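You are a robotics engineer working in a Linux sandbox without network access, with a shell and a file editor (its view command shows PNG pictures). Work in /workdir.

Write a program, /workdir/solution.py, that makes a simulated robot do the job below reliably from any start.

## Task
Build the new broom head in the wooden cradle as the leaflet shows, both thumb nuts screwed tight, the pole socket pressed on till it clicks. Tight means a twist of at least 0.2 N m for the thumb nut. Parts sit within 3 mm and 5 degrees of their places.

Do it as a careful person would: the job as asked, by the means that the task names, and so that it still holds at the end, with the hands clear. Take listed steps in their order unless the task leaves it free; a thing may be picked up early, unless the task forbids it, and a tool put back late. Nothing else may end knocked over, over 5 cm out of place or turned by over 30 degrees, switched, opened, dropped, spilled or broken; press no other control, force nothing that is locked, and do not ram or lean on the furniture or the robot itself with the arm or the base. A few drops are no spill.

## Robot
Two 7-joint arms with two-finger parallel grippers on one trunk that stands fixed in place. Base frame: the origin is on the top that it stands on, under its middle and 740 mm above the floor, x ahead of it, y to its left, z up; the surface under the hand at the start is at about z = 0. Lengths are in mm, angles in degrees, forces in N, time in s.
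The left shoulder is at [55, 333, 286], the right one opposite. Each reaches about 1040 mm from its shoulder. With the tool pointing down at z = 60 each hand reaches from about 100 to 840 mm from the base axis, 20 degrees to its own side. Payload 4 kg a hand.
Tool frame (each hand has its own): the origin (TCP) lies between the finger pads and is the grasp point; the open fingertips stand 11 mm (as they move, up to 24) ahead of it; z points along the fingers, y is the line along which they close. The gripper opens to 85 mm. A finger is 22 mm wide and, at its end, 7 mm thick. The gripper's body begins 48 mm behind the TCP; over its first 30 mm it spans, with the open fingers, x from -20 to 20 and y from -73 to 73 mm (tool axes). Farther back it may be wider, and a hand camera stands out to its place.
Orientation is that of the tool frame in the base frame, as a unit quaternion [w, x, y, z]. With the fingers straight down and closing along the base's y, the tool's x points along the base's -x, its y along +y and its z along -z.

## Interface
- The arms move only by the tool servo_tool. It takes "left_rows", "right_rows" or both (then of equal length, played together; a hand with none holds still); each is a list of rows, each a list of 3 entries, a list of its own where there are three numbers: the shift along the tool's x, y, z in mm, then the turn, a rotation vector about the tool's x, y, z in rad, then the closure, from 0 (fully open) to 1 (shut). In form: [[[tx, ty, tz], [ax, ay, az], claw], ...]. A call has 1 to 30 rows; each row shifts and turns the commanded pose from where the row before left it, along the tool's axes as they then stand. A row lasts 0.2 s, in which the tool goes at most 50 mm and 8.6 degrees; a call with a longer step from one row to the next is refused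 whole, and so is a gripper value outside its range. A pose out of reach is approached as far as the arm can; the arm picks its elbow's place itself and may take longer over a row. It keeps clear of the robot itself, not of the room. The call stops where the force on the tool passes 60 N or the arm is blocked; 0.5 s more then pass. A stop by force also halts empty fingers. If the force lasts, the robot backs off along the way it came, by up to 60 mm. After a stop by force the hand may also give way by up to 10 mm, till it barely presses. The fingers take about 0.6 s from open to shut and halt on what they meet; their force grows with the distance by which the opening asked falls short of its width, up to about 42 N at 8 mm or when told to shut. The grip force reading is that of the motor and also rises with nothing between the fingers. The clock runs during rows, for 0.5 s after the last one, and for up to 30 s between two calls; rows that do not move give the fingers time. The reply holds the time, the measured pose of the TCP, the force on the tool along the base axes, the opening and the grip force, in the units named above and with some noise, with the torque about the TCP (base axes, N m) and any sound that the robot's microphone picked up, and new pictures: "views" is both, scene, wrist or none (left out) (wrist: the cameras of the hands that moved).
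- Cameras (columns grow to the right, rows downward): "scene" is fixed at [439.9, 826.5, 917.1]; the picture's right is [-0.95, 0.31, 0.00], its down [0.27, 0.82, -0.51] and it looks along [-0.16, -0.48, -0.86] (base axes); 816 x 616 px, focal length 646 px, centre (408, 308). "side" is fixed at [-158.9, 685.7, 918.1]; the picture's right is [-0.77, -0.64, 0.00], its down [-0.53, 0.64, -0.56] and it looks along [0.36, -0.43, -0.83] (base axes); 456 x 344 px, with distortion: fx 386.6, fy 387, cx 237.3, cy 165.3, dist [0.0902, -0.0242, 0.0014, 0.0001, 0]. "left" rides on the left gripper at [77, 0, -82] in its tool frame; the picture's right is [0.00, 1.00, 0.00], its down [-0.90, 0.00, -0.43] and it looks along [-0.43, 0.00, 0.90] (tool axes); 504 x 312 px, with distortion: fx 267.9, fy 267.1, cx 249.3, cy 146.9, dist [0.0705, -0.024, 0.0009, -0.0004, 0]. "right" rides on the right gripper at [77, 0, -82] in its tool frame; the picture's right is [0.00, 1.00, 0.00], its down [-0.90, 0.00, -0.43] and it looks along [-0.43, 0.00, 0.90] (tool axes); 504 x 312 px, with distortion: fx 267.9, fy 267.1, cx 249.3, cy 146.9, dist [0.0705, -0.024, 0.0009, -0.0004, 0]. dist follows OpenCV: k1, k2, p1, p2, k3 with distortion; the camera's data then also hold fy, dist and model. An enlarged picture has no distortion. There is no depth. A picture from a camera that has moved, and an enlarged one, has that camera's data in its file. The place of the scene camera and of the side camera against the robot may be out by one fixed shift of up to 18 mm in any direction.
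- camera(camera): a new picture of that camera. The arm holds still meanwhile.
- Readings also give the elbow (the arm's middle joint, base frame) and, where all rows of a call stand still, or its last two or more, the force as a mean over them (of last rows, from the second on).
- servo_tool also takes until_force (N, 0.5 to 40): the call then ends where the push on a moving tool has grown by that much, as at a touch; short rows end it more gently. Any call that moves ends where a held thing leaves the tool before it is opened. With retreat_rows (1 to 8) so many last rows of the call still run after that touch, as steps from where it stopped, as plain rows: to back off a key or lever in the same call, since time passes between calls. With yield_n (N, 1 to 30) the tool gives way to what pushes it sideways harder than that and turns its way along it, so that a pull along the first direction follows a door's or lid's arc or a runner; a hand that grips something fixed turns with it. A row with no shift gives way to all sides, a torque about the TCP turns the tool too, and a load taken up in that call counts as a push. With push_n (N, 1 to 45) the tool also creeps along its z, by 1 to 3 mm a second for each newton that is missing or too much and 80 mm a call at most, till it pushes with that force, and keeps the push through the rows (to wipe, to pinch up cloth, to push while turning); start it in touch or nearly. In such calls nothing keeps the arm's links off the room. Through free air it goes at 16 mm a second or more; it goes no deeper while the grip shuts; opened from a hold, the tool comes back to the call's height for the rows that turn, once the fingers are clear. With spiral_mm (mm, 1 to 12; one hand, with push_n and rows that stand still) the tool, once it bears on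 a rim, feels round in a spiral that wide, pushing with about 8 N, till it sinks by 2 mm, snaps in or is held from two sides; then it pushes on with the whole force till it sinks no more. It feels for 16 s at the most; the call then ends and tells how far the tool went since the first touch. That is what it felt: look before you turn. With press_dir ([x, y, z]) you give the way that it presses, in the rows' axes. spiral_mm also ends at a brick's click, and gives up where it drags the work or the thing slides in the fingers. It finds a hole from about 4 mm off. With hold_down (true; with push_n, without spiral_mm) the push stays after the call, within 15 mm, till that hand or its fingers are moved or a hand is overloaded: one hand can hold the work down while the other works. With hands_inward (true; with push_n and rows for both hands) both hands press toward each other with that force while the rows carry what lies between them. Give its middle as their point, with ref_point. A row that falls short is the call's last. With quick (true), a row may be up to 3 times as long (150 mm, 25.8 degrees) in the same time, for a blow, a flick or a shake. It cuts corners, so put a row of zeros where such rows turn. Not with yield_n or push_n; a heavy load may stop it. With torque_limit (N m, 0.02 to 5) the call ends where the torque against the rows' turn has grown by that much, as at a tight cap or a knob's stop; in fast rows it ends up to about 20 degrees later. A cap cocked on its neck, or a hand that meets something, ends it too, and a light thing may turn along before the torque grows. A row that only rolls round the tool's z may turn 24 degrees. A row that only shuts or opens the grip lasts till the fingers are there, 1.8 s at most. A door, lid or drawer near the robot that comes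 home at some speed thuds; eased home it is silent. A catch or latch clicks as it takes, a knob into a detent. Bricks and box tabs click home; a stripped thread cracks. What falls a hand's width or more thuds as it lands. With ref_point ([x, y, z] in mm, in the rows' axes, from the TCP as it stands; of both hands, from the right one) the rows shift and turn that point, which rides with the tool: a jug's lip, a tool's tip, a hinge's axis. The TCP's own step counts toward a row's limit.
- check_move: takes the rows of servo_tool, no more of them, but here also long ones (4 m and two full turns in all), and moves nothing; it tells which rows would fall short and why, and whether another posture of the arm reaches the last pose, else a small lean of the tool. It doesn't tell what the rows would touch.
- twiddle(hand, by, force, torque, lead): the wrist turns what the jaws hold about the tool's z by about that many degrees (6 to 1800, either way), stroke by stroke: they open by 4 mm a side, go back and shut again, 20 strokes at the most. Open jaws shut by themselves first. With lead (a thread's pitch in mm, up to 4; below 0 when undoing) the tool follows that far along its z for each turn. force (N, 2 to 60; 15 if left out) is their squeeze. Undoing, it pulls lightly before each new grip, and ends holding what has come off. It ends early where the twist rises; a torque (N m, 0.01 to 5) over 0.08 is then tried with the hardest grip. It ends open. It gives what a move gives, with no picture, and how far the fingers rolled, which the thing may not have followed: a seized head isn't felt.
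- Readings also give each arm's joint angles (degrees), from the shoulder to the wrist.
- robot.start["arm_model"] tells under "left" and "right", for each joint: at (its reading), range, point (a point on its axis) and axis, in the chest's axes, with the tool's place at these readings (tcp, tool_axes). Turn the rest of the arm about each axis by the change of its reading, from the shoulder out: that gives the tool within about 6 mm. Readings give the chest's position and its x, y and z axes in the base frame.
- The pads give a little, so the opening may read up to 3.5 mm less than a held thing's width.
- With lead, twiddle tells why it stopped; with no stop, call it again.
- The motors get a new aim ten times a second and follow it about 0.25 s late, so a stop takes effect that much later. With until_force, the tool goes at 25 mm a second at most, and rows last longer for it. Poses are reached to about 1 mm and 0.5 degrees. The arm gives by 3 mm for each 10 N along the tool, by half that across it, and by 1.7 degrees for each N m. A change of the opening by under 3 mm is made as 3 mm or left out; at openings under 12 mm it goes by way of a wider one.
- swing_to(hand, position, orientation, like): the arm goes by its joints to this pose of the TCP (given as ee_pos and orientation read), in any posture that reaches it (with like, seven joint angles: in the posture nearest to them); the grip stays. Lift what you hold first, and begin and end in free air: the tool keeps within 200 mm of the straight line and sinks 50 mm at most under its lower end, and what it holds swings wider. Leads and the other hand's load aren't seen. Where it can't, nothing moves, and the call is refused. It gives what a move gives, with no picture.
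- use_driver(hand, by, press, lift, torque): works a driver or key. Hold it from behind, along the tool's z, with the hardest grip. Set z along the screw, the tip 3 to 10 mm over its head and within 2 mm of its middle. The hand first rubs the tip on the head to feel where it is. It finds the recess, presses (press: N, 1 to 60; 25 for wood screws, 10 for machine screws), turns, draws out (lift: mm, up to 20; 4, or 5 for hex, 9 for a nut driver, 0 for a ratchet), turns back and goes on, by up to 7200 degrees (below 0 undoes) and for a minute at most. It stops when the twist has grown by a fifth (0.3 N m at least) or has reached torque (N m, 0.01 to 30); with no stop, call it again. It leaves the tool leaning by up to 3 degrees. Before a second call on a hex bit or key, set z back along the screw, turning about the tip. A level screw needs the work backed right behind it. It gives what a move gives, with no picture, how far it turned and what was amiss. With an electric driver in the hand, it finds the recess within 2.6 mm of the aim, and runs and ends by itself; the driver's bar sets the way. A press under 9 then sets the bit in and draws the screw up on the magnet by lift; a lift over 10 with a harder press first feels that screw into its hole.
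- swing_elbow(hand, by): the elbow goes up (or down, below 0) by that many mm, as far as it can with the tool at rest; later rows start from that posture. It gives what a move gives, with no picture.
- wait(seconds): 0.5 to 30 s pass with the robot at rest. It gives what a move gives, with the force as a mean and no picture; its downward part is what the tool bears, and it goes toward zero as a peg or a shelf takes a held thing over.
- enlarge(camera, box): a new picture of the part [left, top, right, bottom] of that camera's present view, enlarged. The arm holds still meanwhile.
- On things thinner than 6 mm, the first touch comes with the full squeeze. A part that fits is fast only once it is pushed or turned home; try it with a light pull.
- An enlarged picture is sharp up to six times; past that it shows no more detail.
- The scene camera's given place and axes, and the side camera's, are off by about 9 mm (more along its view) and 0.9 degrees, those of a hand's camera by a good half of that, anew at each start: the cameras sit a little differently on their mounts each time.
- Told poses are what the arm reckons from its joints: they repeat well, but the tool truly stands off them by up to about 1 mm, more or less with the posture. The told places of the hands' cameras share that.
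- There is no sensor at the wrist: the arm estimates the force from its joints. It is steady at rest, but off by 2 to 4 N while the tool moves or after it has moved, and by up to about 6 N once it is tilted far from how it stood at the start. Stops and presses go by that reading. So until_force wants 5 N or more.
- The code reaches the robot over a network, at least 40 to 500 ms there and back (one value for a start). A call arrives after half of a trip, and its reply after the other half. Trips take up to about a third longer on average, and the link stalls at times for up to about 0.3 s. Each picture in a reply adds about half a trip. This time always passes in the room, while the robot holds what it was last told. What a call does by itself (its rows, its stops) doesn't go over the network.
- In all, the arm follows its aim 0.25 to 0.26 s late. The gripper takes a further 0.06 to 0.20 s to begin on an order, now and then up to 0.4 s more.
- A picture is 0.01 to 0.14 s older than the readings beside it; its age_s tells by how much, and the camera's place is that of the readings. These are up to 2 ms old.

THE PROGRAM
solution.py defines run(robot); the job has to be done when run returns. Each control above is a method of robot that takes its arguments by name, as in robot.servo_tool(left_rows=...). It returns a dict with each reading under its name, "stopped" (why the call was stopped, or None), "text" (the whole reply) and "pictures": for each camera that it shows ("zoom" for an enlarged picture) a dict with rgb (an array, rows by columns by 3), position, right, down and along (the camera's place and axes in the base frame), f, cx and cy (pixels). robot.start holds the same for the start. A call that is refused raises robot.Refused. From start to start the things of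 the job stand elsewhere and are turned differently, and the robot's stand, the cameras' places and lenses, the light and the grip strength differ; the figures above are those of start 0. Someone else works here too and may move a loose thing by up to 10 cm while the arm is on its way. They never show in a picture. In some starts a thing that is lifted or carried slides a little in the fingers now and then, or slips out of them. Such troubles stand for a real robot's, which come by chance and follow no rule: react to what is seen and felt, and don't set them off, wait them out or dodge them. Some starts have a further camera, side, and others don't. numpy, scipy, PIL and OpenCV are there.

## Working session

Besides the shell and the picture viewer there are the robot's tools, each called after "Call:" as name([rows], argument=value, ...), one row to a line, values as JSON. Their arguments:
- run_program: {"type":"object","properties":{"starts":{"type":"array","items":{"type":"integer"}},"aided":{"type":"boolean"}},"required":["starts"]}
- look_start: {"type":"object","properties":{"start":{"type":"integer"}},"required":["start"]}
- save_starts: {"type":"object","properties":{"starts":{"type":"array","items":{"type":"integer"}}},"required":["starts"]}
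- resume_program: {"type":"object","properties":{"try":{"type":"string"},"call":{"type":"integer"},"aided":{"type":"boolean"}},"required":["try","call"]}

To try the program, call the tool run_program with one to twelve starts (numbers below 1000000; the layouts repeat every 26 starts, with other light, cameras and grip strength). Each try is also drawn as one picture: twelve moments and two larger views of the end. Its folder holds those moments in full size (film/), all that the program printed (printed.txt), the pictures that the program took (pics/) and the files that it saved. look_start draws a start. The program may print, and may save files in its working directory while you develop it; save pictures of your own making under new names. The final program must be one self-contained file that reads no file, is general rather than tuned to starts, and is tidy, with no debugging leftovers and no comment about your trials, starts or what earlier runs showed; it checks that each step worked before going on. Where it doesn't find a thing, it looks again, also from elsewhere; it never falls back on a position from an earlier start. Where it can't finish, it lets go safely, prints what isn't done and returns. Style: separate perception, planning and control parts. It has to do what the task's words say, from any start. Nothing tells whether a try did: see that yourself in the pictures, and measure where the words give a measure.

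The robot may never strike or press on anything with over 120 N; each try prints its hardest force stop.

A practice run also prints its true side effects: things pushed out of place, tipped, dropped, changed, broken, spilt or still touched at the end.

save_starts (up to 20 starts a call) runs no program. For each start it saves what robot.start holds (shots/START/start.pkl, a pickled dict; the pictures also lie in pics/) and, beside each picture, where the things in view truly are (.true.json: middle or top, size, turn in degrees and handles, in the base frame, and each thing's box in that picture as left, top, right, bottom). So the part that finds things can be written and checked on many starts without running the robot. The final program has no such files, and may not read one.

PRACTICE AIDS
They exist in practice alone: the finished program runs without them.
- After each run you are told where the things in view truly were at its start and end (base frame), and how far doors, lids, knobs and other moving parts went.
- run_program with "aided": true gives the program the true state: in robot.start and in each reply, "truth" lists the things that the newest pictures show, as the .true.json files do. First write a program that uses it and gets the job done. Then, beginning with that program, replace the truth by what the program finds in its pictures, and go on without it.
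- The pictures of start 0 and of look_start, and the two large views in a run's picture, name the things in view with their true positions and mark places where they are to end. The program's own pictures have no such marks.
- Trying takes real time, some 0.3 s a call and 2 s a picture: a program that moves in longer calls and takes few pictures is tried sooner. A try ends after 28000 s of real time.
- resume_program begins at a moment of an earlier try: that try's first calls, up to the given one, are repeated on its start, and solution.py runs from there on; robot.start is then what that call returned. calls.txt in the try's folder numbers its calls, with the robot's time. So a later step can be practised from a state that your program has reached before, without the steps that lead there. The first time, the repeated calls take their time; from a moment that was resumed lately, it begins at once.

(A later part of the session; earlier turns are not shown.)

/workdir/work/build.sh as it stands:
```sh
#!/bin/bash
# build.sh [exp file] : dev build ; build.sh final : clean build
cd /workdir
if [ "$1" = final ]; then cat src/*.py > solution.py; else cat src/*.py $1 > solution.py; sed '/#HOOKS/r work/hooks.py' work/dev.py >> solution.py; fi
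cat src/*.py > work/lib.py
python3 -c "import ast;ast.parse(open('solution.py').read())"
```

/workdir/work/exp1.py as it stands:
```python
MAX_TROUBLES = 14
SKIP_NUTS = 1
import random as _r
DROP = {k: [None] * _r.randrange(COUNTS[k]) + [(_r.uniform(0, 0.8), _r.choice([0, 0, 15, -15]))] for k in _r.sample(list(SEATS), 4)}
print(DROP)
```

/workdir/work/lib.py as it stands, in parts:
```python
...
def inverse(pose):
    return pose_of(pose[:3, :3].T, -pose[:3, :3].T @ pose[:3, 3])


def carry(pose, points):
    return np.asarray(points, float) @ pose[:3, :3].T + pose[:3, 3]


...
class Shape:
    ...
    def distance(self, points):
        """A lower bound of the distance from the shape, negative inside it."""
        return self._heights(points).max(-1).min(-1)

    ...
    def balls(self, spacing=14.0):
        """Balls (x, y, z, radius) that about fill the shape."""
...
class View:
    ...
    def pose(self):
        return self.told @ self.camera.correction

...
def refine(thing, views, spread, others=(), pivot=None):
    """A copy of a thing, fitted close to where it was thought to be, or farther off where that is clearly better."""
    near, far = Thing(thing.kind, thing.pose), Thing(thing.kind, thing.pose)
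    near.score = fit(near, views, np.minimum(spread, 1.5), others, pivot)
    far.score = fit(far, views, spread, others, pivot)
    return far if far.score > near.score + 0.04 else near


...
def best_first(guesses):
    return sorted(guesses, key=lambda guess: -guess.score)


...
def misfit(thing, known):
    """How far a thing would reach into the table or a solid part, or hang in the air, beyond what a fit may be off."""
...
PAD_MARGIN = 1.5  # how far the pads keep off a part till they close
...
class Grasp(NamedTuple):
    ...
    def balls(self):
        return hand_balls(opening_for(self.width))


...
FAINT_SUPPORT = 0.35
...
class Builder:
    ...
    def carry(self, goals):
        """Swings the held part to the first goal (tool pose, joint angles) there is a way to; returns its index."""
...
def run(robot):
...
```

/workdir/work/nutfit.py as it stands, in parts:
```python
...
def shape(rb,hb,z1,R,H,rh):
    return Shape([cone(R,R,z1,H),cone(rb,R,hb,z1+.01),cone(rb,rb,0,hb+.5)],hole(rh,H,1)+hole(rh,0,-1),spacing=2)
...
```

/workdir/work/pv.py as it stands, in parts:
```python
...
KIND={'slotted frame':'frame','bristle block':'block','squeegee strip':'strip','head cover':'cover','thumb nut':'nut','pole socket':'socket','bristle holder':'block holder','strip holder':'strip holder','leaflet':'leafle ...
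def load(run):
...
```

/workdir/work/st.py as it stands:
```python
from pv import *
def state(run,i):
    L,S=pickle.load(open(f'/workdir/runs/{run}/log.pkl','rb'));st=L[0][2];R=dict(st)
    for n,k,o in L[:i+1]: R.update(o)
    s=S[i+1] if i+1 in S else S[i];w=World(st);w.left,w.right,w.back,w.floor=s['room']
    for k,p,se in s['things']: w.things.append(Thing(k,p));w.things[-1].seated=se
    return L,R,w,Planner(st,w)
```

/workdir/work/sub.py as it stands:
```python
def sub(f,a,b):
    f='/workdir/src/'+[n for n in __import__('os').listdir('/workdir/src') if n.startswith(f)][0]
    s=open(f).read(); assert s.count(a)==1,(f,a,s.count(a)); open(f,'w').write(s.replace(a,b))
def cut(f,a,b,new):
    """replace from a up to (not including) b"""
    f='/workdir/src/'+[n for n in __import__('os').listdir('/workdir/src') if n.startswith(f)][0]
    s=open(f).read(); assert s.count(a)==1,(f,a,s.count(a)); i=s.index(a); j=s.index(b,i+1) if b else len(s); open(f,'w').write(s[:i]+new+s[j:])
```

Call:
run_program(starts=[10403,10432,10459,10489,10520,10547], aided=true)

```text
start 10403: the program ran to its end; ended at 1016 s after 544 calls; force stops 0; side effects: none; picture: runs/044_start10403/film.png
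truly, at the start (base frame, mm): slotted frame middle [424.0, -114.0, 25.0], turned -117.0 degrees; bristle block middle [279.0, 275.0, 50.0], turned -95.0 degrees; bristle block middle [335.0, 269.0, 50.0], turned -95.0 degrees; bristle block middle [270.0, 175.0, 50.0], turned -95.0 degrees; bristle block middle [326.0, 170.0, 50.0], turned -95.0 degrees; squeegee strip middle [434.0, 190.0, 50.0], turned -90.0 degrees; head cover middle [240.0, -370.0, 23.0], turned -81.0 degrees; thumb nut middle [373.0, -558.0, 8.0], turned 110.0 degrees; thumb nut middle [571.0, -350.0, 8.0], turned -178.0 degrees; pole socket middle [362.0, -336.0, 15.0], turned -150.0 degrees; leaflet middle [625.0, -70.0, 133.0], turned -89.0 degrees; strip holder middle [433.0, 190.0, 15.0], turned -90.0 degrees; refill carton middle [660.0, -530.0, 60.0], turned -96.0 degrees; bristle holder middle [303.0, 222.0, 18.0], turned -95.0 degrees
truly, at the end (base frame, mm): slotted frame middle [300.0, -89.0, 99.0], turned 90.0 degrees; bristle block middle [316.0, -134.0, 64.0], turned -90.0 degrees; bristle block middle [316.0, -43.0, 64.0], turned -90.0 degrees; bristle block middle [283.0, -135.0, 64.0], turned -90.0 degrees; bristle block middle [284.0, -42.0, 64.0], turned -90.0 degrees; squeegee strip middle [300.0, -89.0, 64.0], turned -90.0 degrees; head cover middle [299.0, -89.0, 109.0], turned -90.0 degrees; thumb nut middle [300.0, 13.0, 126.0], turned -100.0 degrees; thumb nut middle [299.0, -191.0, 126.0], turned 125.0 degrees; pole socket middle [299.0, -89.0, 145.0], turned 59.0 degrees
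While fitting the frame: the part slipped out of the fingers.
While fitting the strip: the part slipped out of the fingers.
While fitting the block: the part slipped out of the fingers.
While fitting the nut: the nut is not where it was.
While fitting the socket: the part slipped out of the fingers.
The broom head is built.

start 10432: the program ran to its end; ended at 1030 s after 526 calls; force stops 0; side effects: none; picture: runs/044_start10432/film.png
truly, at the start (base frame, mm): slotted frame middle [452.0, -129.0, 25.0], turned -86.0 degrees; bristle block middle [222.0, 224.0, 50.0], turned -86.0 degrees; bristle block middle [278.0, 228.0, 50.0], turned -86.0 degrees; bristle block middle [229.0, 125.0, 50.0], turned -86.0 degrees; bristle block middle [285.0, 129.0, 50.0], turned -86.0 degrees; squeegee strip middle [459.0, 198.0, 50.0], turned -103.0 degrees; head cover middle [196.0, -311.0, 23.0], turned -80.0 degrees; thumb nut middle [571.0, -385.0, 8.0], turned -155.0 degrees; thumb nut middle [422.0, -501.0, 8.0], turned 42.0 degrees; pole socket middle [343.0, -318.0, 15.0], turned -63.0 degrees; leaflet middle [624.0, -90.0, 133.0], turned -90.0 degrees; strip holder middle [458.0, 198.0, 15.0], turned -103.0 degrees; bristle holder middle [253.0, 177.0, 18.0], turned -86.0 degrees
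truly, at the end (base frame, mm): slotted frame middle [300.0, -89.0, 99.0], turned -91.0 degrees; bristle block middle [316.0, -135.0, 64.0], turned -90.0 degrees; bristle block middle [283.0, -135.0, 64.0], turned -90.0 degrees; bristle block middle [317.0, -43.0, 64.0], turned -91.0 degrees; bristle block middle [284.0, -43.0, 64.0], turned -90.0 degrees; squeegee strip middle [300.0, -89.0, 64.0], turned 90.0 degrees; head cover middle [299.0, -89.0, 109.0], turned 89.0 degrees; thumb nut middle [299.0, -191.0, 126.0], turned -97.0 degrees; thumb nut middle [301.0, 13.0, 126.0], turned -170.0 degrees; pole socket middle [299.0, -89.0, 145.0], turned 144.0 degrees
While fitting the frame: the part slipped out of the fingers.
While fitting the strip: the part slipped out of the fingers.
While fitting the cover: the part slipped out of the fingers.
While fitting the socket: the socket is not where it was.
While fitting the socket: the part slipped out of the fingers.
The broom head is built.

start 10459: the program ran to its end; ended at 1428 s after 694 calls; force stops 0; side effects: none; picture: runs/044_start10459/film.png
truly, at the start (base frame, mm): slotted frame middle [417.0, -57.0, 25.0], turned -83.0 degrees; bristle block middle [223.0, 256.0, 50.0], turned -73.0 degrees; bristle block middle [277.0, 272.0, 50.0], turned -73.0 degrees; bristle block middle [253.0, 160.0, 50.0], turned -73.0 degrees; bristle block middle [306.0, 177.0, 50.0], turned -73.0 degrees; squeegee strip middle [421.0, 267.0, 50.0], turned -91.0 degrees; head cover middle [318.0, -391.0, 23.0], turned -1.0 degrees; thumb nut middle [534.0, -331.0, 8.0], turned -78.0 degrees; thumb nut middle [427.0, -286.0, 8.0], turned -48.0 degrees; pole socket middle [341.0, -293.0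, 15.0], turned -113.0 degrees; leaflet middle [612.0, -52.0, 133.0], turned -91.0 degrees; bristle holder middle [265.0, 216.0, 18.0], turned -73.0 degrees; strip holder middle [420.0, 267.0, 15.0], turned -91.0 degrees; refill carton middle [660.0, -530.0, 60.0], turned -96.0 degrees
truly, at the end (base frame, mm): slotted frame middle [299.0, -89.0, 99.0], turned -90.0 degrees; bristle block middle [315.0, -43.0, 64.0], turned -89.0 degrees; bristle block middle [283.0, -135.0, 64.0], turned -90.0 degrees; bristle block middle [315.0, -135.0, 64.0], turned -90.0 degrees; bristle block middle [283.0, -42.0, 64.0], turned -90.0 degrees; squeegee strip middle [299.0, -88.0, 64.0], turned -90.0 degrees; head cover middle [299.0, -88.0, 109.0], turned -90.0 degrees; thumb nut middle [299.0, 13.0, 126.0], turned -47.0 degrees; thumb nut middle [299.0, -191.0, 126.0], turned -17.0 degrees; pole socket middle [300.0, -89.0, 146.0], turned -60.0 degrees
While fitting the frame: the part slipped out of the fingers.
While fitting the strip: the part slipped out of the fingers.
While fitting the block: the part slipped out of the fingers.
While fitting the cover: the part slipped out of the fingers.
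While fitting the socket: the socket is not where it was.
The broom head is built.

start 10489: the program ran to its end; ended at 1231 s after 572 calls; force stops 0; side effects: none; picture: runs/044_start10489/film.png
truly, at the start (base frame, mm): slotted frame middle [441.0, -93.0, 25.0], turned -86.0 degrees; bristle block middle [289.0, 304.0, 50.0], turned -104.0 degrees; bristle block middle [344.0, 290.0, 50.0], turned -104.0 degrees; bristle block middle [265.0, 207.0, 50.0], turned -104.0 degrees; bristle block middle [320.0, 193.0, 50.0], turned -104.0 degrees; squeegee strip middle [451.0, 233.0, 50.0], turned -107.0 degrees; head cover middle [402.0, -376.0, 23.0], turned 1.0 degrees; thumb nut middle [433.0, -266.0, 8.0], turned 58.0 degrees; thumb nut middle [211.0, -62.0, 8.0], turned -132.0 degrees; pole socket middle [118.0, -240.0, 15.0], turned 80.0 degrees; strip holder middle [450.0, 233.0, 15.0], turned -107.0 degrees; bristle holder middle [304.0, 249.0, 18.0], turned -104.0 degrees; leaflet middle [627.0, -67.0, 133.0], turned -89.0 degrees; refill carton middle [660.0, -530.0, 60.0], turned -96.0 degrees
truly, at the end (base frame, mm): slotted frame middle [301.0, -90.0, 99.0], turned -90.0 degrees; bristle block middle [285.0, -136.0, 64.0], turned -90.0 degrees; bristle block middle [317.0, -44.0, 64.0], turned 90.0 degrees; bristle block middle [317.0, -137.0, 64.0], turned -90.0 degrees; bristle block middle [285.0, -44.0, 64.0], turned -90.0 degrees; squeegee strip middle [301.0, -90.0, 64.0], turned -90.0 degrees; head cover middle [302.0, -89.0, 109.0], turned 90.0 degrees; thumb nut middle [301.0, 12.0, 126.0], turned 124.0 degrees; thumb nut middle [301.0, -192.0, 126.0], turned -162.0 degrees; pole socket middle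 [302.0, -89.0, 145.0], turned 128.0 degrees
While fitting the strip: the part slipped out of the fingers.
While fitting the block: the part slipped out of the fingers.
While fitting the nut: the part slipped out of the fingers.
While fitting the socket: the part slipped out of the fingers.
The broom head is built.

start 10520: the program crashed; ended at 914 s after 486 calls; force stops 0; side effects: none; picture: runs/044_start10520/film.png
truly, at the start (base frame, mm): slotted frame middle [313.0, 194.0, 25.0], turned -92.0 degrees; bristle block middle [56.0, 571.0, 50.0], turned -55.0 degrees; bristle block middle [101.0, 604.0, 50.0], turned -55.0 degrees; bristle block middle [113.0, 490.0, 50.0], turned -55.0 degrees; bristle block middle [159.0, 522.0, 50.0], turned -55.0 degrees; squeegee strip middle [310.0, 463.0, 50.0], turned -101.0 degrees; head cover middle [145.0, -17.0, 23.0], turned 119.0 degrees; thumb nut middle [281.0, -174.0, 8.0], turned -24.0 degrees; thumb nut middle [68.0, 241.0, 8.0], turned 2.0 degrees; pole socket middle [113.0, -186.0, 15.0], turned -115.0 degrees; leaflet middle [518.0, 196.0, 133.0], turned -88.0 degrees; bristle holder middle [107.0, 547.0, 18.0], turned -55.0 degrees; refill carton middle [560.0, -230.0, 60.0], turned -96.0 degrees
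truly, at the end (base frame, mm): slotted frame middle [201.0, 211.0, 99.0], turned -90.0 degrees; bristle block middle [185.0, 257.0, 64.0], turned 90.0 degrees; bristle block middle [218.0, 257.0, 64.0], turned 90.0 degrees; bristle block middle [295.0, -20.0, 6.0], turned -5.0 degrees; bristle block middle [185.0, 165.0, 64.0], turned 90.0 degrees; squeegee strip middle [202.0, 211.0, 64.0], turned -90.0 degrees; head cover middle [145.0, -17.0, 23.0], turned 119.0 degrees; thumb nut middle [281.0, -174.0, 8.0], turned -24.0 degrees; thumb nut middle [68.0, 241.0, 8.0], turned 2.0 degrees; pole socket middle [113.0, -186.0, 15.0], turned -115.0 degrees; leaflet middle [518.0, 196.0, 133.0], turned -88.0 degrees
While fitting the frame: the part slipped out of the fingers.
While fitting the strip: the part slipped out of the fingers.
While fitting the block: the part slipped out of the fingers.
While fitting the block: the part slipped out of the fingers.
While fitting the block: no block was found that a hand can take.
While fitting the block: no block was found that a hand can take.
While fitting the block: no block was found that a hand can take.
While fitting the block: no block was found that a hand can take.
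While fitting the block: no block was found that a hand can take.
While fitting the block: no block was found that a hand can take.
While fitting the block: no block was found that a hand can take.
While fitting the block: no block was found that a hand can take.
While fitting the block: no block was found that a hand can take.
While fitting the block: no block was found that a hand can take.
While fitting the block: no block was found that a hand can take.
Stopped because no block was found that a hand can take. Not done: block, cover, nut, nut, socket.
too many troubles

start 10547: the program ran to its end; ended at 1373 s after 596 calls; force stops 0; side effects: none; picture: runs/044_start10547/film.png
truly, at the start (base frame, mm): slotted frame middle [417.0, 179.0, 25.0], turned -94.0 degrees; bristle block middle [173.0, 562.0, 50.0], turned -82.0 degrees; bristle block middle [228.0, 570.0, 50.0], turned -82.0 degrees; bristle block middle [187.0, 463.0, 50.0], turned -82.0 degrees; bristle block middle [243.0, 471.0, 50.0], turned -82.0 degrees; squeegee strip middle [391.0, 552.0, 50.0], turned -80.0 degrees; head cover middle [103.0, -136.0, 23.0], turned 13.0 degrees; thumb nut middle [268.0, -53.0, 8.0], turned 18.0 degrees; thumb nut middle [399.0, 17.0, 8.0], turned 152.0 degrees; pole socket middle [115.0, 75.0, 15.0], turned -47.0 degrees; strip holder middle [390.0, 552.0, 15.0], turned -80.0 degrees; leaflet middle [595.0, 286.0, 133.0], turned -88.0 degrees; bristle holder middle [208.0, 516.0, 18.0], turned -82.0 degrees
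truly, at the end (base frame, mm): slotted frame middle [300.0, 211.0, 99.0], turned -90.0 degrees; bristle block middle [284.0, 166.0, 64.0], turned 89.0 degrees; bristle block middle [317.0, 165.0, 64.0], turned 90.0 degrees; bristle block middle [285.0, 258.0, 64.0], turned 90.0 degrees; bristle block middle [317.0, 257.0, 64.0], turned -90.0 degrees; squeegee strip middle [301.0, 211.0, 64.0], turned -90.0 degrees; head cover middle [300.0, 212.0, 109.0], turned -91.0 degrees; thumb nut middle [301.0, 313.0, 126.0], turned -134.0 degrees; thumb nut middle [300.0, 109.0, 126.0], turned 180.0 degrees; pole socket middle [300.0, 212.0, 145.0], turned 111.0 degrees
While fitting the frame: the part slipped out of the fingers.
While fitting the cover: the part slipped out of the fingers.
While fitting the nut: the part slipped out of the fingers.
While fitting the socket: the part slipped out of the fingers.
The broom head is built.
```

```bash
cd /workdir/work; python3 na.py 044_start10520 | sed 's/ | [a-z]* True//g; s/tilt //g; s/no block was found that a hand can take/NOBLOCK/g' | cut -c1-900; cat ../src/25_fallen.py | sed -n '/^def find_in_place/,$p'
```

```text
== 044_start10520
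   60:DROP | 78:ms 0.85 [234 214 108 ] e[-0 0 -1 ] 0/0 | [78] plan seat right 0.0 w56 0s | 125:DROP | 148:ms 0.78 [289 295 37] e[0 0 -1] 41/40 | [148] plan seat left 15.2 w8.8 0s | 193:DROP | 216:ms 0.72 [90 562 80] e[0 0 -0] 0/0 | [216] plan seat left 5.2 w9.9 0s | 273:wa block l True sup 0.61 | 329:T  the part slipped out of the fingers | 357:ms None | 366:ms 0.81 [217 257 63] e[0 -0 0] 0/1 | 366:T  NOBLOCK | 378:T  NOBLOCK | 390:T  NOBLOCK | 402:T  NOBLOCK | 414:T  NOBLOCK | 426:T  NOBLOCK | 438:T  NOBLOCK | 450:T  NOBLOCK | 462:T  NOBLOCK | 474:T  NOBLOCK | 486:T  NOBLOCK | [486] EXC Traceback (most recent call last):
def find_in_place(kind, views, known, poses):
    """Guesses of a part in those of the given poses that the views bear out; the best first."""
    guesses = [appraise(Thing(kind, pose), views, known, loosely(kind, 4)) for pose in poses]
    return best_first(guess for guess in guesses if guess.score > 0.4)


def find_anyhow(kind, views, bounds, known):
    """Guesses of where and how a part lies within the bounds; the best first."""
    if not views:
        return []
    seeker, guesses = Seeker(Space(views, bounds, known), kind), []
    for pose in seeker.climb():
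        guess = Thing(kind, pose)
        guess.score = seeker.rate(pose[None, :3, :3], guess.middle[None])[0]
        near = [other for other in guesses if np.linalg.norm(other.middle - guess.middle) < 40]
        if guess.score > 0.02 and len(near) < 32 / seeker.spots and not any(alike(guess, each) for each in near):
            guesses.append(guess)
    del guesses[24:]
    for guess in guesses:
        guess.score = np.sqrt(guess.score) * fit(guess, views, loosely(kind, 4), known)
        guess.score *= ramp(colour_share(guess, views, known), -0.1, 0.3)
    return best_first(guesses)


def resting_like(thing):
    """The thing in each way that it could rest on the table, where it is and in line with it."""
    length = np.cross(UPWARD, thing.pose[:3, 2]) if thing.kind in ROUND else thing.pose[:3, 0]
    heading = np.degrees(np.arctan2(length[1], length[0]))
    return [Thing(thing.kind, rest_pose(thing.kind, *thing.middle[:2], heading + extra, roll))
            for roll in ROLLS[thing.kind] if roll or thing.kind not in IN_HOLDER
            for extra in ((0, 180) if roll % 180 else (0,))]


def turned_like(thing):
    """The thing in the turns that its outline hardly tells apart: any for a nut, else upside down."""
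    kind, middle = thing.kind, shift(*thing.shape.middle)
    if kind == "nut":
        return [Thing(kind, shift(*thing.middle) @ turn("z", heading) @ turn("x", roll) @ inverse(middle))
                for roll in range(0, 181, 30) for heading in range(0, 360, 30 if roll % 180 else 360)]
    return [Thing(kind, thing.pose @ middle @ turn("x", 180) @ inverse(middle))]


def best_first(guesses):
    return sorted(guesses, key=lambda guess: -guess.score)


def pin_down(guesses, views, known):
    """The pose best borne out among some guesses of one part: as they are, traced, turned or at rest."""
    kind = guesses[0].kind
    guesses = Tracer(views, kind).climb(guesses)[:5] + guesses[:4]
    turned = [turned for guess in guesses[:1 if kind == "nut" else 3] for turned in turned_like(guess)]
    rivals = best_first(appraise(guess, views, known, loosely(kind, 4)) for guess in guesses + turned)
    rivals = best_first(appraise(guess, views, known, loosely(kind, 4)) for guess in rivals[:4])
    for rest in [rest for guess in guesses[:1] + rivals[:2] for rest in resting_like(guess)]:
        rivals.append(appraise(rest, views, known, [8, 8, 0.3, 0, 0, loosely(kind, 6)[5]]))
        rest.score += 0.03
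    return max(rivals, key=lambda rival: rival.score
               * sum(len(Edges(view, rival, known, 0).points) for view in views) ** (0 if kind in ROUND else 0.5))


def misfit(thing, known):
    """How far a thing would reach into the table or a solid part, or hang in the air, beyond what a fit may be off."""
    points = carry(thing.pose, thing.shape.points)
    gaps = [(other.kind, other.shape.distance(carry(inverse(other.pose), points)).min()) for other in known]
    gaps.append(("table", points[:, 2].min()))
    slotted = (thing.kind + " holder", SEATS[thing.kind][0], "cover" if thing.kind == "socket" else None)
    sunk = -min(gap for kind, gap in gaps if kind not in slotted)
    aloft = min(gap for kind, gap in gaps if kind != "leaflet")
    return max(0.0, sunk - 1.5, aloft - (8 if thing.kind in ROUND else 3))
```

```bash
cd /workdir/work; sed -n '/^def alike/,/^def find_in_place/p' ../src/25_fallen.py
```

```text
def alike(first, second):
    """Whether two poses of a part are much the same, as far as its symmetry lets one tell."""
    axes = np.abs((first.pose[:3, 0] * second.pose[:3, 0]).sum()), first.pose[:3, 2] @ second.pose[:3, 2]
    return (np.linalg.norm(first.middle - second.middle) < 7 and axes[1] > 0.975
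            and (first.kind in ROUND or axes[0] > 0.975))


def loosely(kind, reach):
    """The spread for fitting a part whose points may be off by some mm in any way."""
    size = SHAPES[kind].high - SHAPES[kind].low
    return [reach] * 3 + [np.degrees(2 * reach / np.linalg.norm(size))] * 3


def colour_share(thing, views, known):
    """The share of the visible edge points of a thing that lie by its main colour, where it has that colour."""
    colour, low, high = paints(thing.kind)[0]
    hits = []
    for view in views:
        edges = Edges(view, thing, known, 0)
        heights = carry(inverse(thing.pose), edges.points)[:, 2]
        pixels = edges.pixels[(low < heights) & (heights < high)]
        if len(pixels):
            patch = np.ones((2 * int(1 + 1.5 * edges.scale) + 1,) * 2)
            hits += list(view.sample(cv2.dilate(view.colour(colour), patch), pixels))
    return sum(hits) / (len(hits) + 5)


def appraise(guess, views, known, spread, pivot=None):
    """Fits a guess within a spread, and scores it by its edges, its colour and how it rests."""
    fit(guess, views, spread, known, pivot)
    guess.score = fit(guess, views, np.minimum(spread, loosely(guess.kind, 1.5)), known, pivot, inner=True)
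    guess.score = guess.score * ramp(colour_share(guess, views, known), 0.1, 0.3) - 0.04 * misfit(guess, known)
    return guess


def find_in_place(kind, views, known, poses):
```

```bash
cd /workdir/work; python3 - <<'E'
from sub import *
sub('25','''def loosely(kind, reach):''','''def is_known(guess, known):
    """Whether a guess takes up much the same room as a known part of its kind."""
    core = carry(guess.pose, guess.shape.balls()[:, :3])
    return any((other.shape.distance(carry(inverse(other.pose), core)) < 0).mean() > 0.4
               for other in known if other.kind == guess.kind)


def loosely(kind, reach):''')
sub('25','''0.1, 0.3) - 0.04 * misfit(guess, known)
    return guess
''','''0.1, 0.3) - 0.04 * misfit(guess, known)
    if is_known(guess, known):
        guess.score = 0.0
    return guess
''')
sub('25','''-0.1, 0.3)
    return best_first(guesses)
''','''-0.1, 0.3)
    return best_first(guess for guess in guesses if not is_known(guess, known))
''')
E
cat > exp2.py <<'E'
RESUME = ('044_start10520', 329)
MAX_TROUBLES = 6
STOP_AFTER = 'cover'
E
python3 - <<'E'
import pickle,numpy as np
L,S=pickle.load(open('/workdir/runs/044_start10520/log.pkl','rb'))
h=S[329]['hand'];a,b=L[328][2][h+'_ee_pos'],L[329][2][h+'_ee_pos'];print(h,a,b,L[329][0],L[329][2]['stopped'])
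open('exp2.py','a').write(f'LOST = {((np.array(a)+b)/2).tolist()}\n')
E
cd ..; work/build.sh work/exp2.py; grep -c REFUSED runs/044_start10520/notes.txt; sed -n '328,330p' runs/044_start10520/calls.txt | cut -c1-100
```

```text
left [336.9, 396.5, 231.2] [282.4, 217.0, 231.4] swing_to stopped (left hand): the held thing left the tool; the commanded pose is now the measured one
0
328 672.0 s swing_to
329 674.6 s swing_to
330 675.7 s servo_tool
```

Call:
resume_program(try="044_start10520", call=329, aided=true)

```text
start 10520: the program crashed; ended at 854 s after 86 calls; force stops 0; side effects: none; picture: runs/045_start10520/film.png
truly, at the start (base frame, mm): slotted frame middle [313.0, 194.0, 25.0], turned -92.0 degrees; bristle block middle [56.0, 571.0, 50.0], turned -55.0 degrees; bristle block middle [101.0, 604.0, 50.0], turned -55.0 degrees; bristle block middle [113.0, 490.0, 50.0], turned -55.0 degrees; bristle block middle [159.0, 522.0, 50.0], turned -55.0 degrees; squeegee strip middle [310.0, 463.0, 50.0], turned -101.0 degrees; head cover middle [145.0, -17.0, 23.0], turned 119.0 degrees; thumb nut middle [281.0, -174.0, 8.0], turned -24.0 degrees; thumb nut middle [68.0, 241.0, 8.0], turned 2.0 degrees; pole socket middle [113.0, -186.0, 15.0], turned -115.0 degrees; leaflet middle [518.0, 196.0, 133.0], turned -88.0 degrees; bristle holder middle [107.0, 547.0, 18.0], turned -55.0 degrees; refill carton middle [560.0, -230.0, 60.0], turned -96.0 degrees
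truly, at the end (base frame, mm): slotted frame middle [199.0, 211.0, 99.0], turned -90.0 degrees; bristle block middle [183.0, 258.0, 64.0], turned 90.0 degrees; bristle block middle [216.0, 258.0, 64.0], turned 90.0 degrees; bristle block middle [216.0, 166.0, 64.0], turned -89.0 degrees; bristle block middle [183.0, 165.0, 64.0], turned 90.0 degrees; squeegee strip middle [200.0, 211.0, 64.0], turned -90.0 degrees; head cover middle [145.0, -17.0, 23.0], turned 119.0 degrees; thumb nut middle [281.0, -174.0, 8.0], turned -24.0 degrees; thumb nut middle [68.0, 241.0, 8.0], turned 2.0 degrees; pole socket middle [113.0, -186.0, 15.0], turned -115.0 degrees; leaflet middle [518.0, 196.0, 133.0], turned -88.0 degrees; strip holder middle [311.0, 463.0, 15.0], turned -100.0 degrees; refill carton middle [560.0, -230.0, 60.0], turned -96.0 degrees
While fitting the block: the part slipped out of the fingers.
stop
```

```bash
cd /workdir/work; python3 na.py 045 | sed 's/ | [a-z]* True//g; s/tilt //g' | cut -c1-1000
```

```text
== 045_start10520
   355:ms None | 366:ms 0.70 [294 -19 6] e[0 -0 -0] 87/86 | [366] plan other hand left 3.8 w67.4 10s | 386:wa block l True sup 0.75 | [396] hand_over right w 10.1 t 817
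```

```bash
cd /workdir; rm -rf work/src_v9; cp -r src work/src_v9; sed -i '/^print(DROP)$/d' work/exp1.py; work/build.sh work/exp1.py; awk 'length>120' src/*.py
```

```text
(no output)
```

Call:
run_program(starts=[13000,13028,13056,13086,13114,13142], aided=true)

```text
start 13000: the program ran to its end; ended at 1199 s after 610 calls; force stops 0; side effects: none; picture: runs/046_start13000/film.png
truly, at the start (base frame, mm): slotted frame middle [406.0, 201.0, 25.0], turned -87.0 degrees; bristle block middle [168.0, 611.0, 50.0], turned -108.0 degrees; bristle block middle [221.0, 594.0, 50.0], turned -108.0 degrees; bristle block middle [137.0, 516.0, 50.0], turned -108.0 degrees; bristle block middle [191.0, 499.0, 50.0], turned -108.0 degrees; squeegee strip middle [419.0, 609.0, 50.0], turned -89.0 degrees; head cover middle [173.0, 79.0, 23.0], turned -32.0 degrees; thumb nut middle [522.0, -14.0, 8.0], turned 11.0 degrees; thumb nut middle [451.0, -60.0, 8.0], turned -166.0 degrees; pole socket middle [531.0, 53.0, 15.0], turned -27.0 degrees; leaflet middle [619.0, 311.0, 133.0], turned -89.0 degrees; refill carton middle [660.0, -130.0, 60.0], turned -96.0 degrees; bristle holder middle [179.0, 555.0, 18.0], turned -108.0 degrees; strip holder middle [418.0, 609.0, 15.0], turned -89.0 degrees
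truly, at the end (base frame, mm): slotted frame middle [301.0, 309.0, 99.0], turned -90.0 degrees; bristle block middle [318.0, 262.0, 64.0], turned 90.0 degrees; bristle block middle [285.0, 354.0, 64.0], turned -90.0 degrees; bristle block middle [285.0, 262.0, 64.0], turned 90.0 degrees; bristle block middle [317.0, 354.0, 64.0], turned -90.0 degrees; squeegee strip middle [301.0, 309.0, 64.0], turned -90.0 degrees; head cover middle [302.0, 308.0, 109.0], turned -90.0 degrees; thumb nut middle [301.0, 411.0, 126.0], turned 101.0 degrees; thumb nut middle [301.0, 207.0, 126.0], turned -166.0 degrees; pole socket middle [302.0, 308.0, 145.0], turned -135.0 degrees
While fitting the strip: the part slipped out of the fingers.
While fitting the block: the part slipped out of the fingers.
While fitting the nut: the part slipped out of the fingers.
While fitting the socket: the part slipped out of the fingers.
The broom head is built.

start 13028: the program ran to its end; ended at 1549 s after 805 calls; force stops 0; side effects: none; picture: runs/046_start13028/film.png
truly, at the start (base frame, mm): slotted frame middle [399.0, 386.0, 25.0], turned -94.0 degrees; bristle block middle [201.0, 627.0, 50.0], turned -83.0 degrees; bristle block middle [257.0, 634.0, 50.0], turned -83.0 degrees; bristle block middle [214.0, 528.0, 50.0], turned -83.0 degrees; bristle block middle [269.0, 535.0, 50.0], turned -83.0 degrees; squeegee strip middle [352.0, 682.0, 50.0], turned -85.0 degrees; head cover middle [234.0, 47.0, 23.0], turned 3.0 degrees; thumb nut middle [385.0, 228.0, 8.0], turned 76.0 degrees; thumb nut middle [183.0, 141.0, 8.0], turned 31.0 degrees; pole socket middle [398.0, 161.0, 15.0], turned 78.0 degrees; bristle holder middle [235.0, 581.0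, 18.0], turned -83.0 degrees; strip holder middle [351.0, 682.0, 15.0], turned -85.0 degrees; leaflet middle [611.0, 228.0, 133.0], turned -92.0 degrees
truly, at the end (base frame, mm): slotted frame middle [301.0, 310.0, 99.0], turned -90.0 degrees; bristle block middle [284.0, 264.0, 64.0], turned -90.0 degrees; bristle block middle [284.0, 355.0, 64.0], turned -90.0 degrees; bristle block middle [317.0, 356.0, 64.0], turned -90.0 degrees; bristle block middle [317.0, 264.0, 64.0], turned -90.0 degrees; squeegee strip middle [301.0, 309.0, 64.0], turned -90.0 degrees; head cover middle [300.0, 309.0, 109.0], turned -90.0 degrees; thumb nut middle [300.0, 208.0, 126.0], turned 76.0 degrees; thumb nut middle [301.0, 412.0, 126.0], turned 117.0 degrees; pole socket middle [300.0, 309.0, 145.0], turned 135.0 degrees
While fitting the frame: the part slipped out of the fingers.
While fitting the strip: the part slipped out of the fingers.
While fitting the block: the part slipped out of the fingers.
While fitting the cover: the cover is not where it was.
While fitting the cover: the part slipped out of the fingers.
While fitting the nut: the part slipped out of the fingers.
While fitting the nut: the part slipped out of the fingers.
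While fitting the socket: the part slipped out of the fingers.
The broom head is built.

start 13056: the program ran to its end; ended at 1298 s after 673 calls; force stops 0; side effects: none; picture: runs/046_start13056/film.png
truly, at the start (base frame, mm): slotted frame middle [238.0, -13.0, 25.0], turned -149.0 degrees; bristle block middle [194.0, 626.0, 50.0], turned -115.0 degrees; bristle block middle [245.0, 602.0, 50.0], turned -115.0 degrees; bristle block middle [152.0, 536.0, 50.0], turned -115.0 degrees; bristle block middle [203.0, 512.0, 50.0], turned -115.0 degrees; squeegee strip middle [356.0, 556.0, 50.0], turned -102.0 degrees; head cover middle [362.0, -198.0, 23.0], turned -178.0 degrees; thumb nut middle [508.0, -25.0, 8.0], turned -67.0 degrees; thumb nut middle [420.0, 181.0, 8.0], turned -28.0 degrees; pole socket middle [356.0, 156.0, 15.0], turned -116.0 degrees; bristle holder middle [199.0, 569.0, 18.0], turned -115.0 degrees; leaflet middle [563.0, 313.0, 133.0], turned -91.0 degrees; strip holder middle [355.0, 556.0, 15.0], turned -102.0 degrees; refill carton middle [610.0, -180.0, 60.0], turned -96.0 degrees
truly, at the end (base frame, mm): slotted frame middle [249.0, 259.0, 99.0], turned -90.0 degrees; bristle block middle [265.0, 212.0, 64.0], turned 90.0 degrees; bristle block middle [266.0, 305.0, 64.0], turned 89.0 degrees; bristle block middle [232.0, 213.0, 64.0], turned 89.0 degrees; bristle block middle [233.0, 305.0, 64.0], turned -91.0 degrees; squeegee strip middle [249.0, 259.0, 64.0], turned 90.0 degrees; head cover middle [249.0, 259.0, 109.0], turned -90.0 degrees; thumb nut middle [250.0, 361.0, 126.0], turned -20.0 degrees; thumb nut middle [249.0, 157.0, 126.0], turned -28.0 degrees; pole socket middle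 [249.0, 259.0, 145.0], turned 20.0 degrees
While fitting the frame: the part slipped out of the fingers.
While fitting the strip: the part slipped out of the fingers.
While fitting the block: the part slipped out of the fingers.
While fitting the nut: the part slipped out of the fingers.
The broom head is built.

start 13086: the program ran to its end; ended at 1438 s after 660 calls; force stops 0; side effects: none; picture: runs/046_start13086/film.png
truly, at the start (base frame, mm): slotted frame middle [428.0, 258.0, 25.0], turned 64.0 degrees; bristle block middle [176.0, 472.0, 50.0], turned -101.0 degrees; bristle block middle [231.0, 461.0, 50.0], turned -101.0 degrees; bristle block middle [156.0, 374.0, 50.0], turned -101.0 degrees; bristle block middle [211.0, 363.0, 50.0], turned -101.0 degrees; squeegee strip middle [324.0, 572.0, 50.0], turned -91.0 degrees; head cover middle [150.0, 79.0, 23.0], turned -67.0 degrees; thumb nut middle [417.0, 105.0, 8.0], turned -128.0 degrees; thumb nut middle [291.0, 11.0, 8.0], turned -88.0 degrees; pole socket middle [223.0, -134.0, 15.0], turned -132.0 degrees; strip holder middle [323.0, 572.0, 15.0], turned -91.0 degrees; leaflet middle [624.0, 210.0, 133.0], turned -90.0 degrees; bristle holder middle [194.0, 418.0, 18.0], turned -101.0 degrees; refill carton middle [660.0, -230.0, 60.0], turned -96.0 degrees
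truly, at the end (base frame, mm): slotted frame middle [299.0, 211.0, 99.0], turned 90.0 degrees; bristle block middle [282.0, 165.0, 64.0], turned 90.0 degrees; bristle block middle [315.0, 165.0, 64.0], turned -90.0 degrees; bristle block middle [283.0, 257.0, 64.0], turned -90.0 degrees; bristle block middle [315.0, 257.0, 64.0], turned -90.0 degrees; squeegee strip middle [299.0, 211.0, 64.0], turned -90.0 degrees; head cover middle [298.0, 211.0, 109.0], turned -90.0 degrees; thumb nut middle [299.0, 109.0, 126.0], turned -129.0 degrees; thumb nut middle [299.0, 313.0, 126.0], turned -78.0 degrees; pole socket middle [298.0, 211.0, 145.0], turned 147.0 degrees
While fitting the strip: the part slipped out of the fingers.
While fitting the block: the part slipped out of the fingers.
While fitting the cover: the part slipped out of the fingers.
While fitting the nut: the part slipped out of the fingers.
While fitting the socket: the part slipped out of the fingers.
The broom head is built.

start 13114: the program ran to its end; ended at 1453 s after 699 calls; force stops 0; side effects: none; picture: runs/046_start13114/film.png
truly, at the start (base frame, mm): slotted frame middle [423.0, 206.0, 25.0], turned 84.0 degrees; bristle block middle [303.0, 538.0, 50.0], turned -100.0 degrees; bristle block middle [358.0, 529.0, 50.0], turned -100.0 degrees; bristle block middle [286.0, 440.0, 50.0], turned -100.0 degrees; bristle block middle [341.0, 430.0, 50.0], turned -100.0 degrees; squeegee strip middle [431.0, 503.0, 50.0], turned -91.0 degrees; head cover middle [123.0, -77.0, 23.0], turned 90.0 degrees; thumb nut middle [315.0, -231.0, 8.0], turned 34.0 degrees; thumb nut middle [440.0, -7.0, 8.0], turned 46.0 degrees; pole socket middle [524.0, -136.0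, 15.0], turned 69.0 degrees; strip holder middle [430.0, 503.0, 15.0], turned -91.0 degrees; bristle holder middle [322.0, 484.0, 18.0], turned -100.0 degrees; leaflet middle [588.0, 235.0, 133.0], turned -87.0 degrees
truly, at the end (base frame, mm): slotted frame middle [301.0, 209.0, 99.0], turned 90.0 degrees; bristle block middle [285.0, 163.0, 64.0], turned 90.0 degrees; bristle block middle [317.0, 162.0, 64.0], turned -90.0 degrees; bristle block middle [285.0, 255.0, 64.0], turned 90.0 degrees; bristle block middle [318.0, 255.0, 64.0], turned -90.0 degrees; squeegee strip middle [301.0, 209.0, 64.0], turned -90.0 degrees; head cover middle [302.0, 209.0, 109.0], turned 90.0 degrees; thumb nut middle [301.0, 311.0, 126.0], turned 59.0 degrees; thumb nut middle [301.0, 107.0, 126.0], turned 16.0 degrees; pole socket middle [302.0, 209.0, 145.0], turned 16.0 degrees
While fitting the frame: the part slipped out of the fingers.
While fitting the strip: the part slipped out of the fingers.
While fitting the cover: the part slipped out of the fingers.
While fitting the nut: the part slipped out of the fingers.
The broom head is built.

start 13142: the program ran to its end; ended at 1493 s after 716 calls; force stops 0; side effects: none; picture: runs/046_start13142/film.png
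truly, at the start (base frame, mm): slotted frame middle [449.0, -102.0, 25.0], turned 95.0 degrees; bristle block middle [182.0, 191.0, 50.0], turned -122.0 degrees; bristle block middle [230.0, 161.0, 50.0], turned -122.0 degrees; bristle block middle [129.0, 106.0, 50.0], turned -122.0 degrees; bristle block middle [177.0, 76.0, 50.0], turned -122.0 degrees; squeegee strip middle [438.0, 156.0, 50.0], turned -106.0 degrees; head cover middle [410.0, -429.0, 23.0], turned 115.0 degrees; thumb nut middle [218.0, -104.0, 8.0], turned 104.0 degrees; thumb nut middle [487.0, -262.0, 8.0], turned -43.0 degrees; pole socket middle [360.0, -261.0, 15.0], turned -142.0 degrees; refill carton middle [660.0, -480.0, 60.0], turned -96.0 degrees; leaflet middle [627.0, -22.0, 133.0], turned -91.0 degrees; strip holder middle [437.0, 157.0, 15.0], turned -106.0 degrees
truly, at the end (base frame, mm): slotted frame middle [300.0, -40.0, 99.0], turned 90.0 degrees; bristle block middle [316.0, -87.0, 64.0], turned 90.0 degrees; bristle block middle [316.0, 5.0, 64.0], turned -90.0 degrees; bristle block middle [283.0, -86.0, 64.0], turned -90.0 degrees; bristle block middle [283.0, 6.0, 64.0], turned -90.0 degrees; squeegee strip middle [300.0, -39.0, 64.0], turned -90.0 degrees; head cover middle [301.0, -40.0, 109.0], turned -90.0 degrees; thumb nut middle [299.0, -142.0, 126.0], turned 105.0 degrees; thumb nut middle [300.0, 62.0, 126.0], turned 46.0 degrees; pole socket middle [301.0, -40.0, 145.0], turned 153.0 degrees
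While fitting the frame: the part slipped out of the fingers.
While fitting the strip: the part slipped out of the fingers.
While fitting the strip: the part slipped out of the fingers.
While fitting the block: the part slipped out of the fingers.
While fitting the socket: the part slipped out of the fingers.
The broom head is built.
```

```bash
cd /workdir/work; python3 na.py 044 046 | tr '|' '\n' | grep -E '==|ms None|False|inspect|examine|missing|reseat|Error|heard|ms 0.5' | sed 's/ \+/ /g' | cut -c1-70 | tr '\n' '|' | cut -c1-1600
```

```text
== 044_start10403| 401:inspect nut 0.09 | 404:inspect nut 0.04 |== 044_start10432|== 044_start10459| 15:missing ['strip'] | 424:ms None | 443:ms None | 687:examine socket 0.55 |== 044_start10489|== 044_start10520| 357:ms None |== 044_start10547| 502:inspect socket 0.56 |== 046_start13000|== 046_start13028| 367:inspect cover 0.18 | 369:inspect cover 0.14 | [389] reseat done |== 046_start13056| 216:examine block 0.57 | 600:inspect socket 0.53 |== 046_start13086| 14:missing ['strip'] | 200:wa block l False sup 0.44 | 613:inspect socket 0.56 | 616:inspect socket 0.5 |== 046_start13114|== 046_start13142| 217:ms None | 226:ms None | 664:inspect socket 0.57 |
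```

```bash
cd /workdir/work; cat > tc.py <<'E'
from st import *
import re,multiprocessing as mp
def one(run):
    L,views,_=load(run);out=''
    W=[v for v in views if not v.zoom][-2:]
    V=[next((z for z in views if z.i==w.i+1 and z.zoom),w) for w in W];Th=V[-1].things
    g=lambda k:[t for t in Th if t.kind==k][0];R={}
    for k in ('cradle','cover','frame'):
        R[k]=refine(g(k),V,[3,3,2,0,0,1],[t for t in Th if t is not g(k)])
    c0=np.round(g('cradle').pose[:2,3]/10)*10
    for k in ('cover','frame'):
        tr=[t for n,kk,o in L[W[0].i:] for t in o.get('truth',[]) if KIND.get(t['name'])==k]
        d=R[k].pose[:2,3]-R['cradle'].pose[:2,3]
        out+=f" {k[0]} {d[0]:.1f},{d[1]:.1f} ({','.join(str(int(a)) for a in np.array(tr[-1]['centre'][:2])-c0) if tr else ''})"
    return run[9:]+out+f" s{R['cradle'].score:.1f}"
if __name__=='__main__':
    runs=[d.split('/')[-2] for a in sys.argv[1:] for d in sorted(glob.glob(f'/workdir/runs/{a}*/log.pkl'))]
    with mp.Pool(2,maxtasksperchild=1) as p:
        for o in p.imap(one,runs): print(o,flush=True)
E
timeout 570 python3 tc.py 039 040 041 042_start7801 046_start13000
```

```text
788 c 2.2,-0.1 (2,1) f 1.6,-3.4 (1,1) s0.7
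817 c 0.1,1.2 (0,1) f 0.7,0.3 (1,1) s0.8
845 c 1.6,-0.2 (2,0) f 0.9,-1.2 (1,0) s0.8
874 c 0.6,-1.1 (0,-1) f 1.6,-0.4 (1,-1) s0.8
901 c 1.3,-0.2 (1,0) f 1.0,2.1 (1,1) s0.8
929 c 0.5,1.1 (1,1) f 2.1,1.0 (1,1) s0.6
2601 c 0.4,1.3 (0,1) f 0.2,0.1 (0,1) s0.8
2629 c 0.2,0.3 (0,0) f -0.4,-0.2 (0,1) s0.7
2657 c 1.2,0.1 (1,-1) f 1.4,-0.5 (1,0) s0.7
2684 c 0.5,-0.4 (0,-1) f 1.1,0.2 (1,-1) s0.7
2711 c 2.3,-0.8 (2,-1) f 2.5,-3.8 (1,-1) s0.7
2739 c 2.3,0.9 (1,0) f 1.7,2.0 (1,1) s0.7
5200 c 0.6,1.2 (0,1) f 1.0,1.3 (0,1) s0.8
5228 c 1.6,1.1 (1,1) f 1.6,0.8 (1,1) s0.7
5256 c 0.7,0.2 (0,0) f -0.0,2.5 (0,-1) s0.7
5286 c -0.4,-0.1 (-1,0) f 0.8,0.3 (-1,1) s0.8
5314 c 1.2,0.7 (1,1) f 1.4,1.0 (1,1) s0.7
5342 c 2.3,0.7 (2,1) f 2.4,-4.4 (1,0) s0.7
7801 c -1.4,-2.2 (-1,-2) f -0.9,0.2 (-1,-1) s0.8
13000 c 2.0,-1.7 (2,-2) f 1.4,-0.7 (1,-1) s0.7
```

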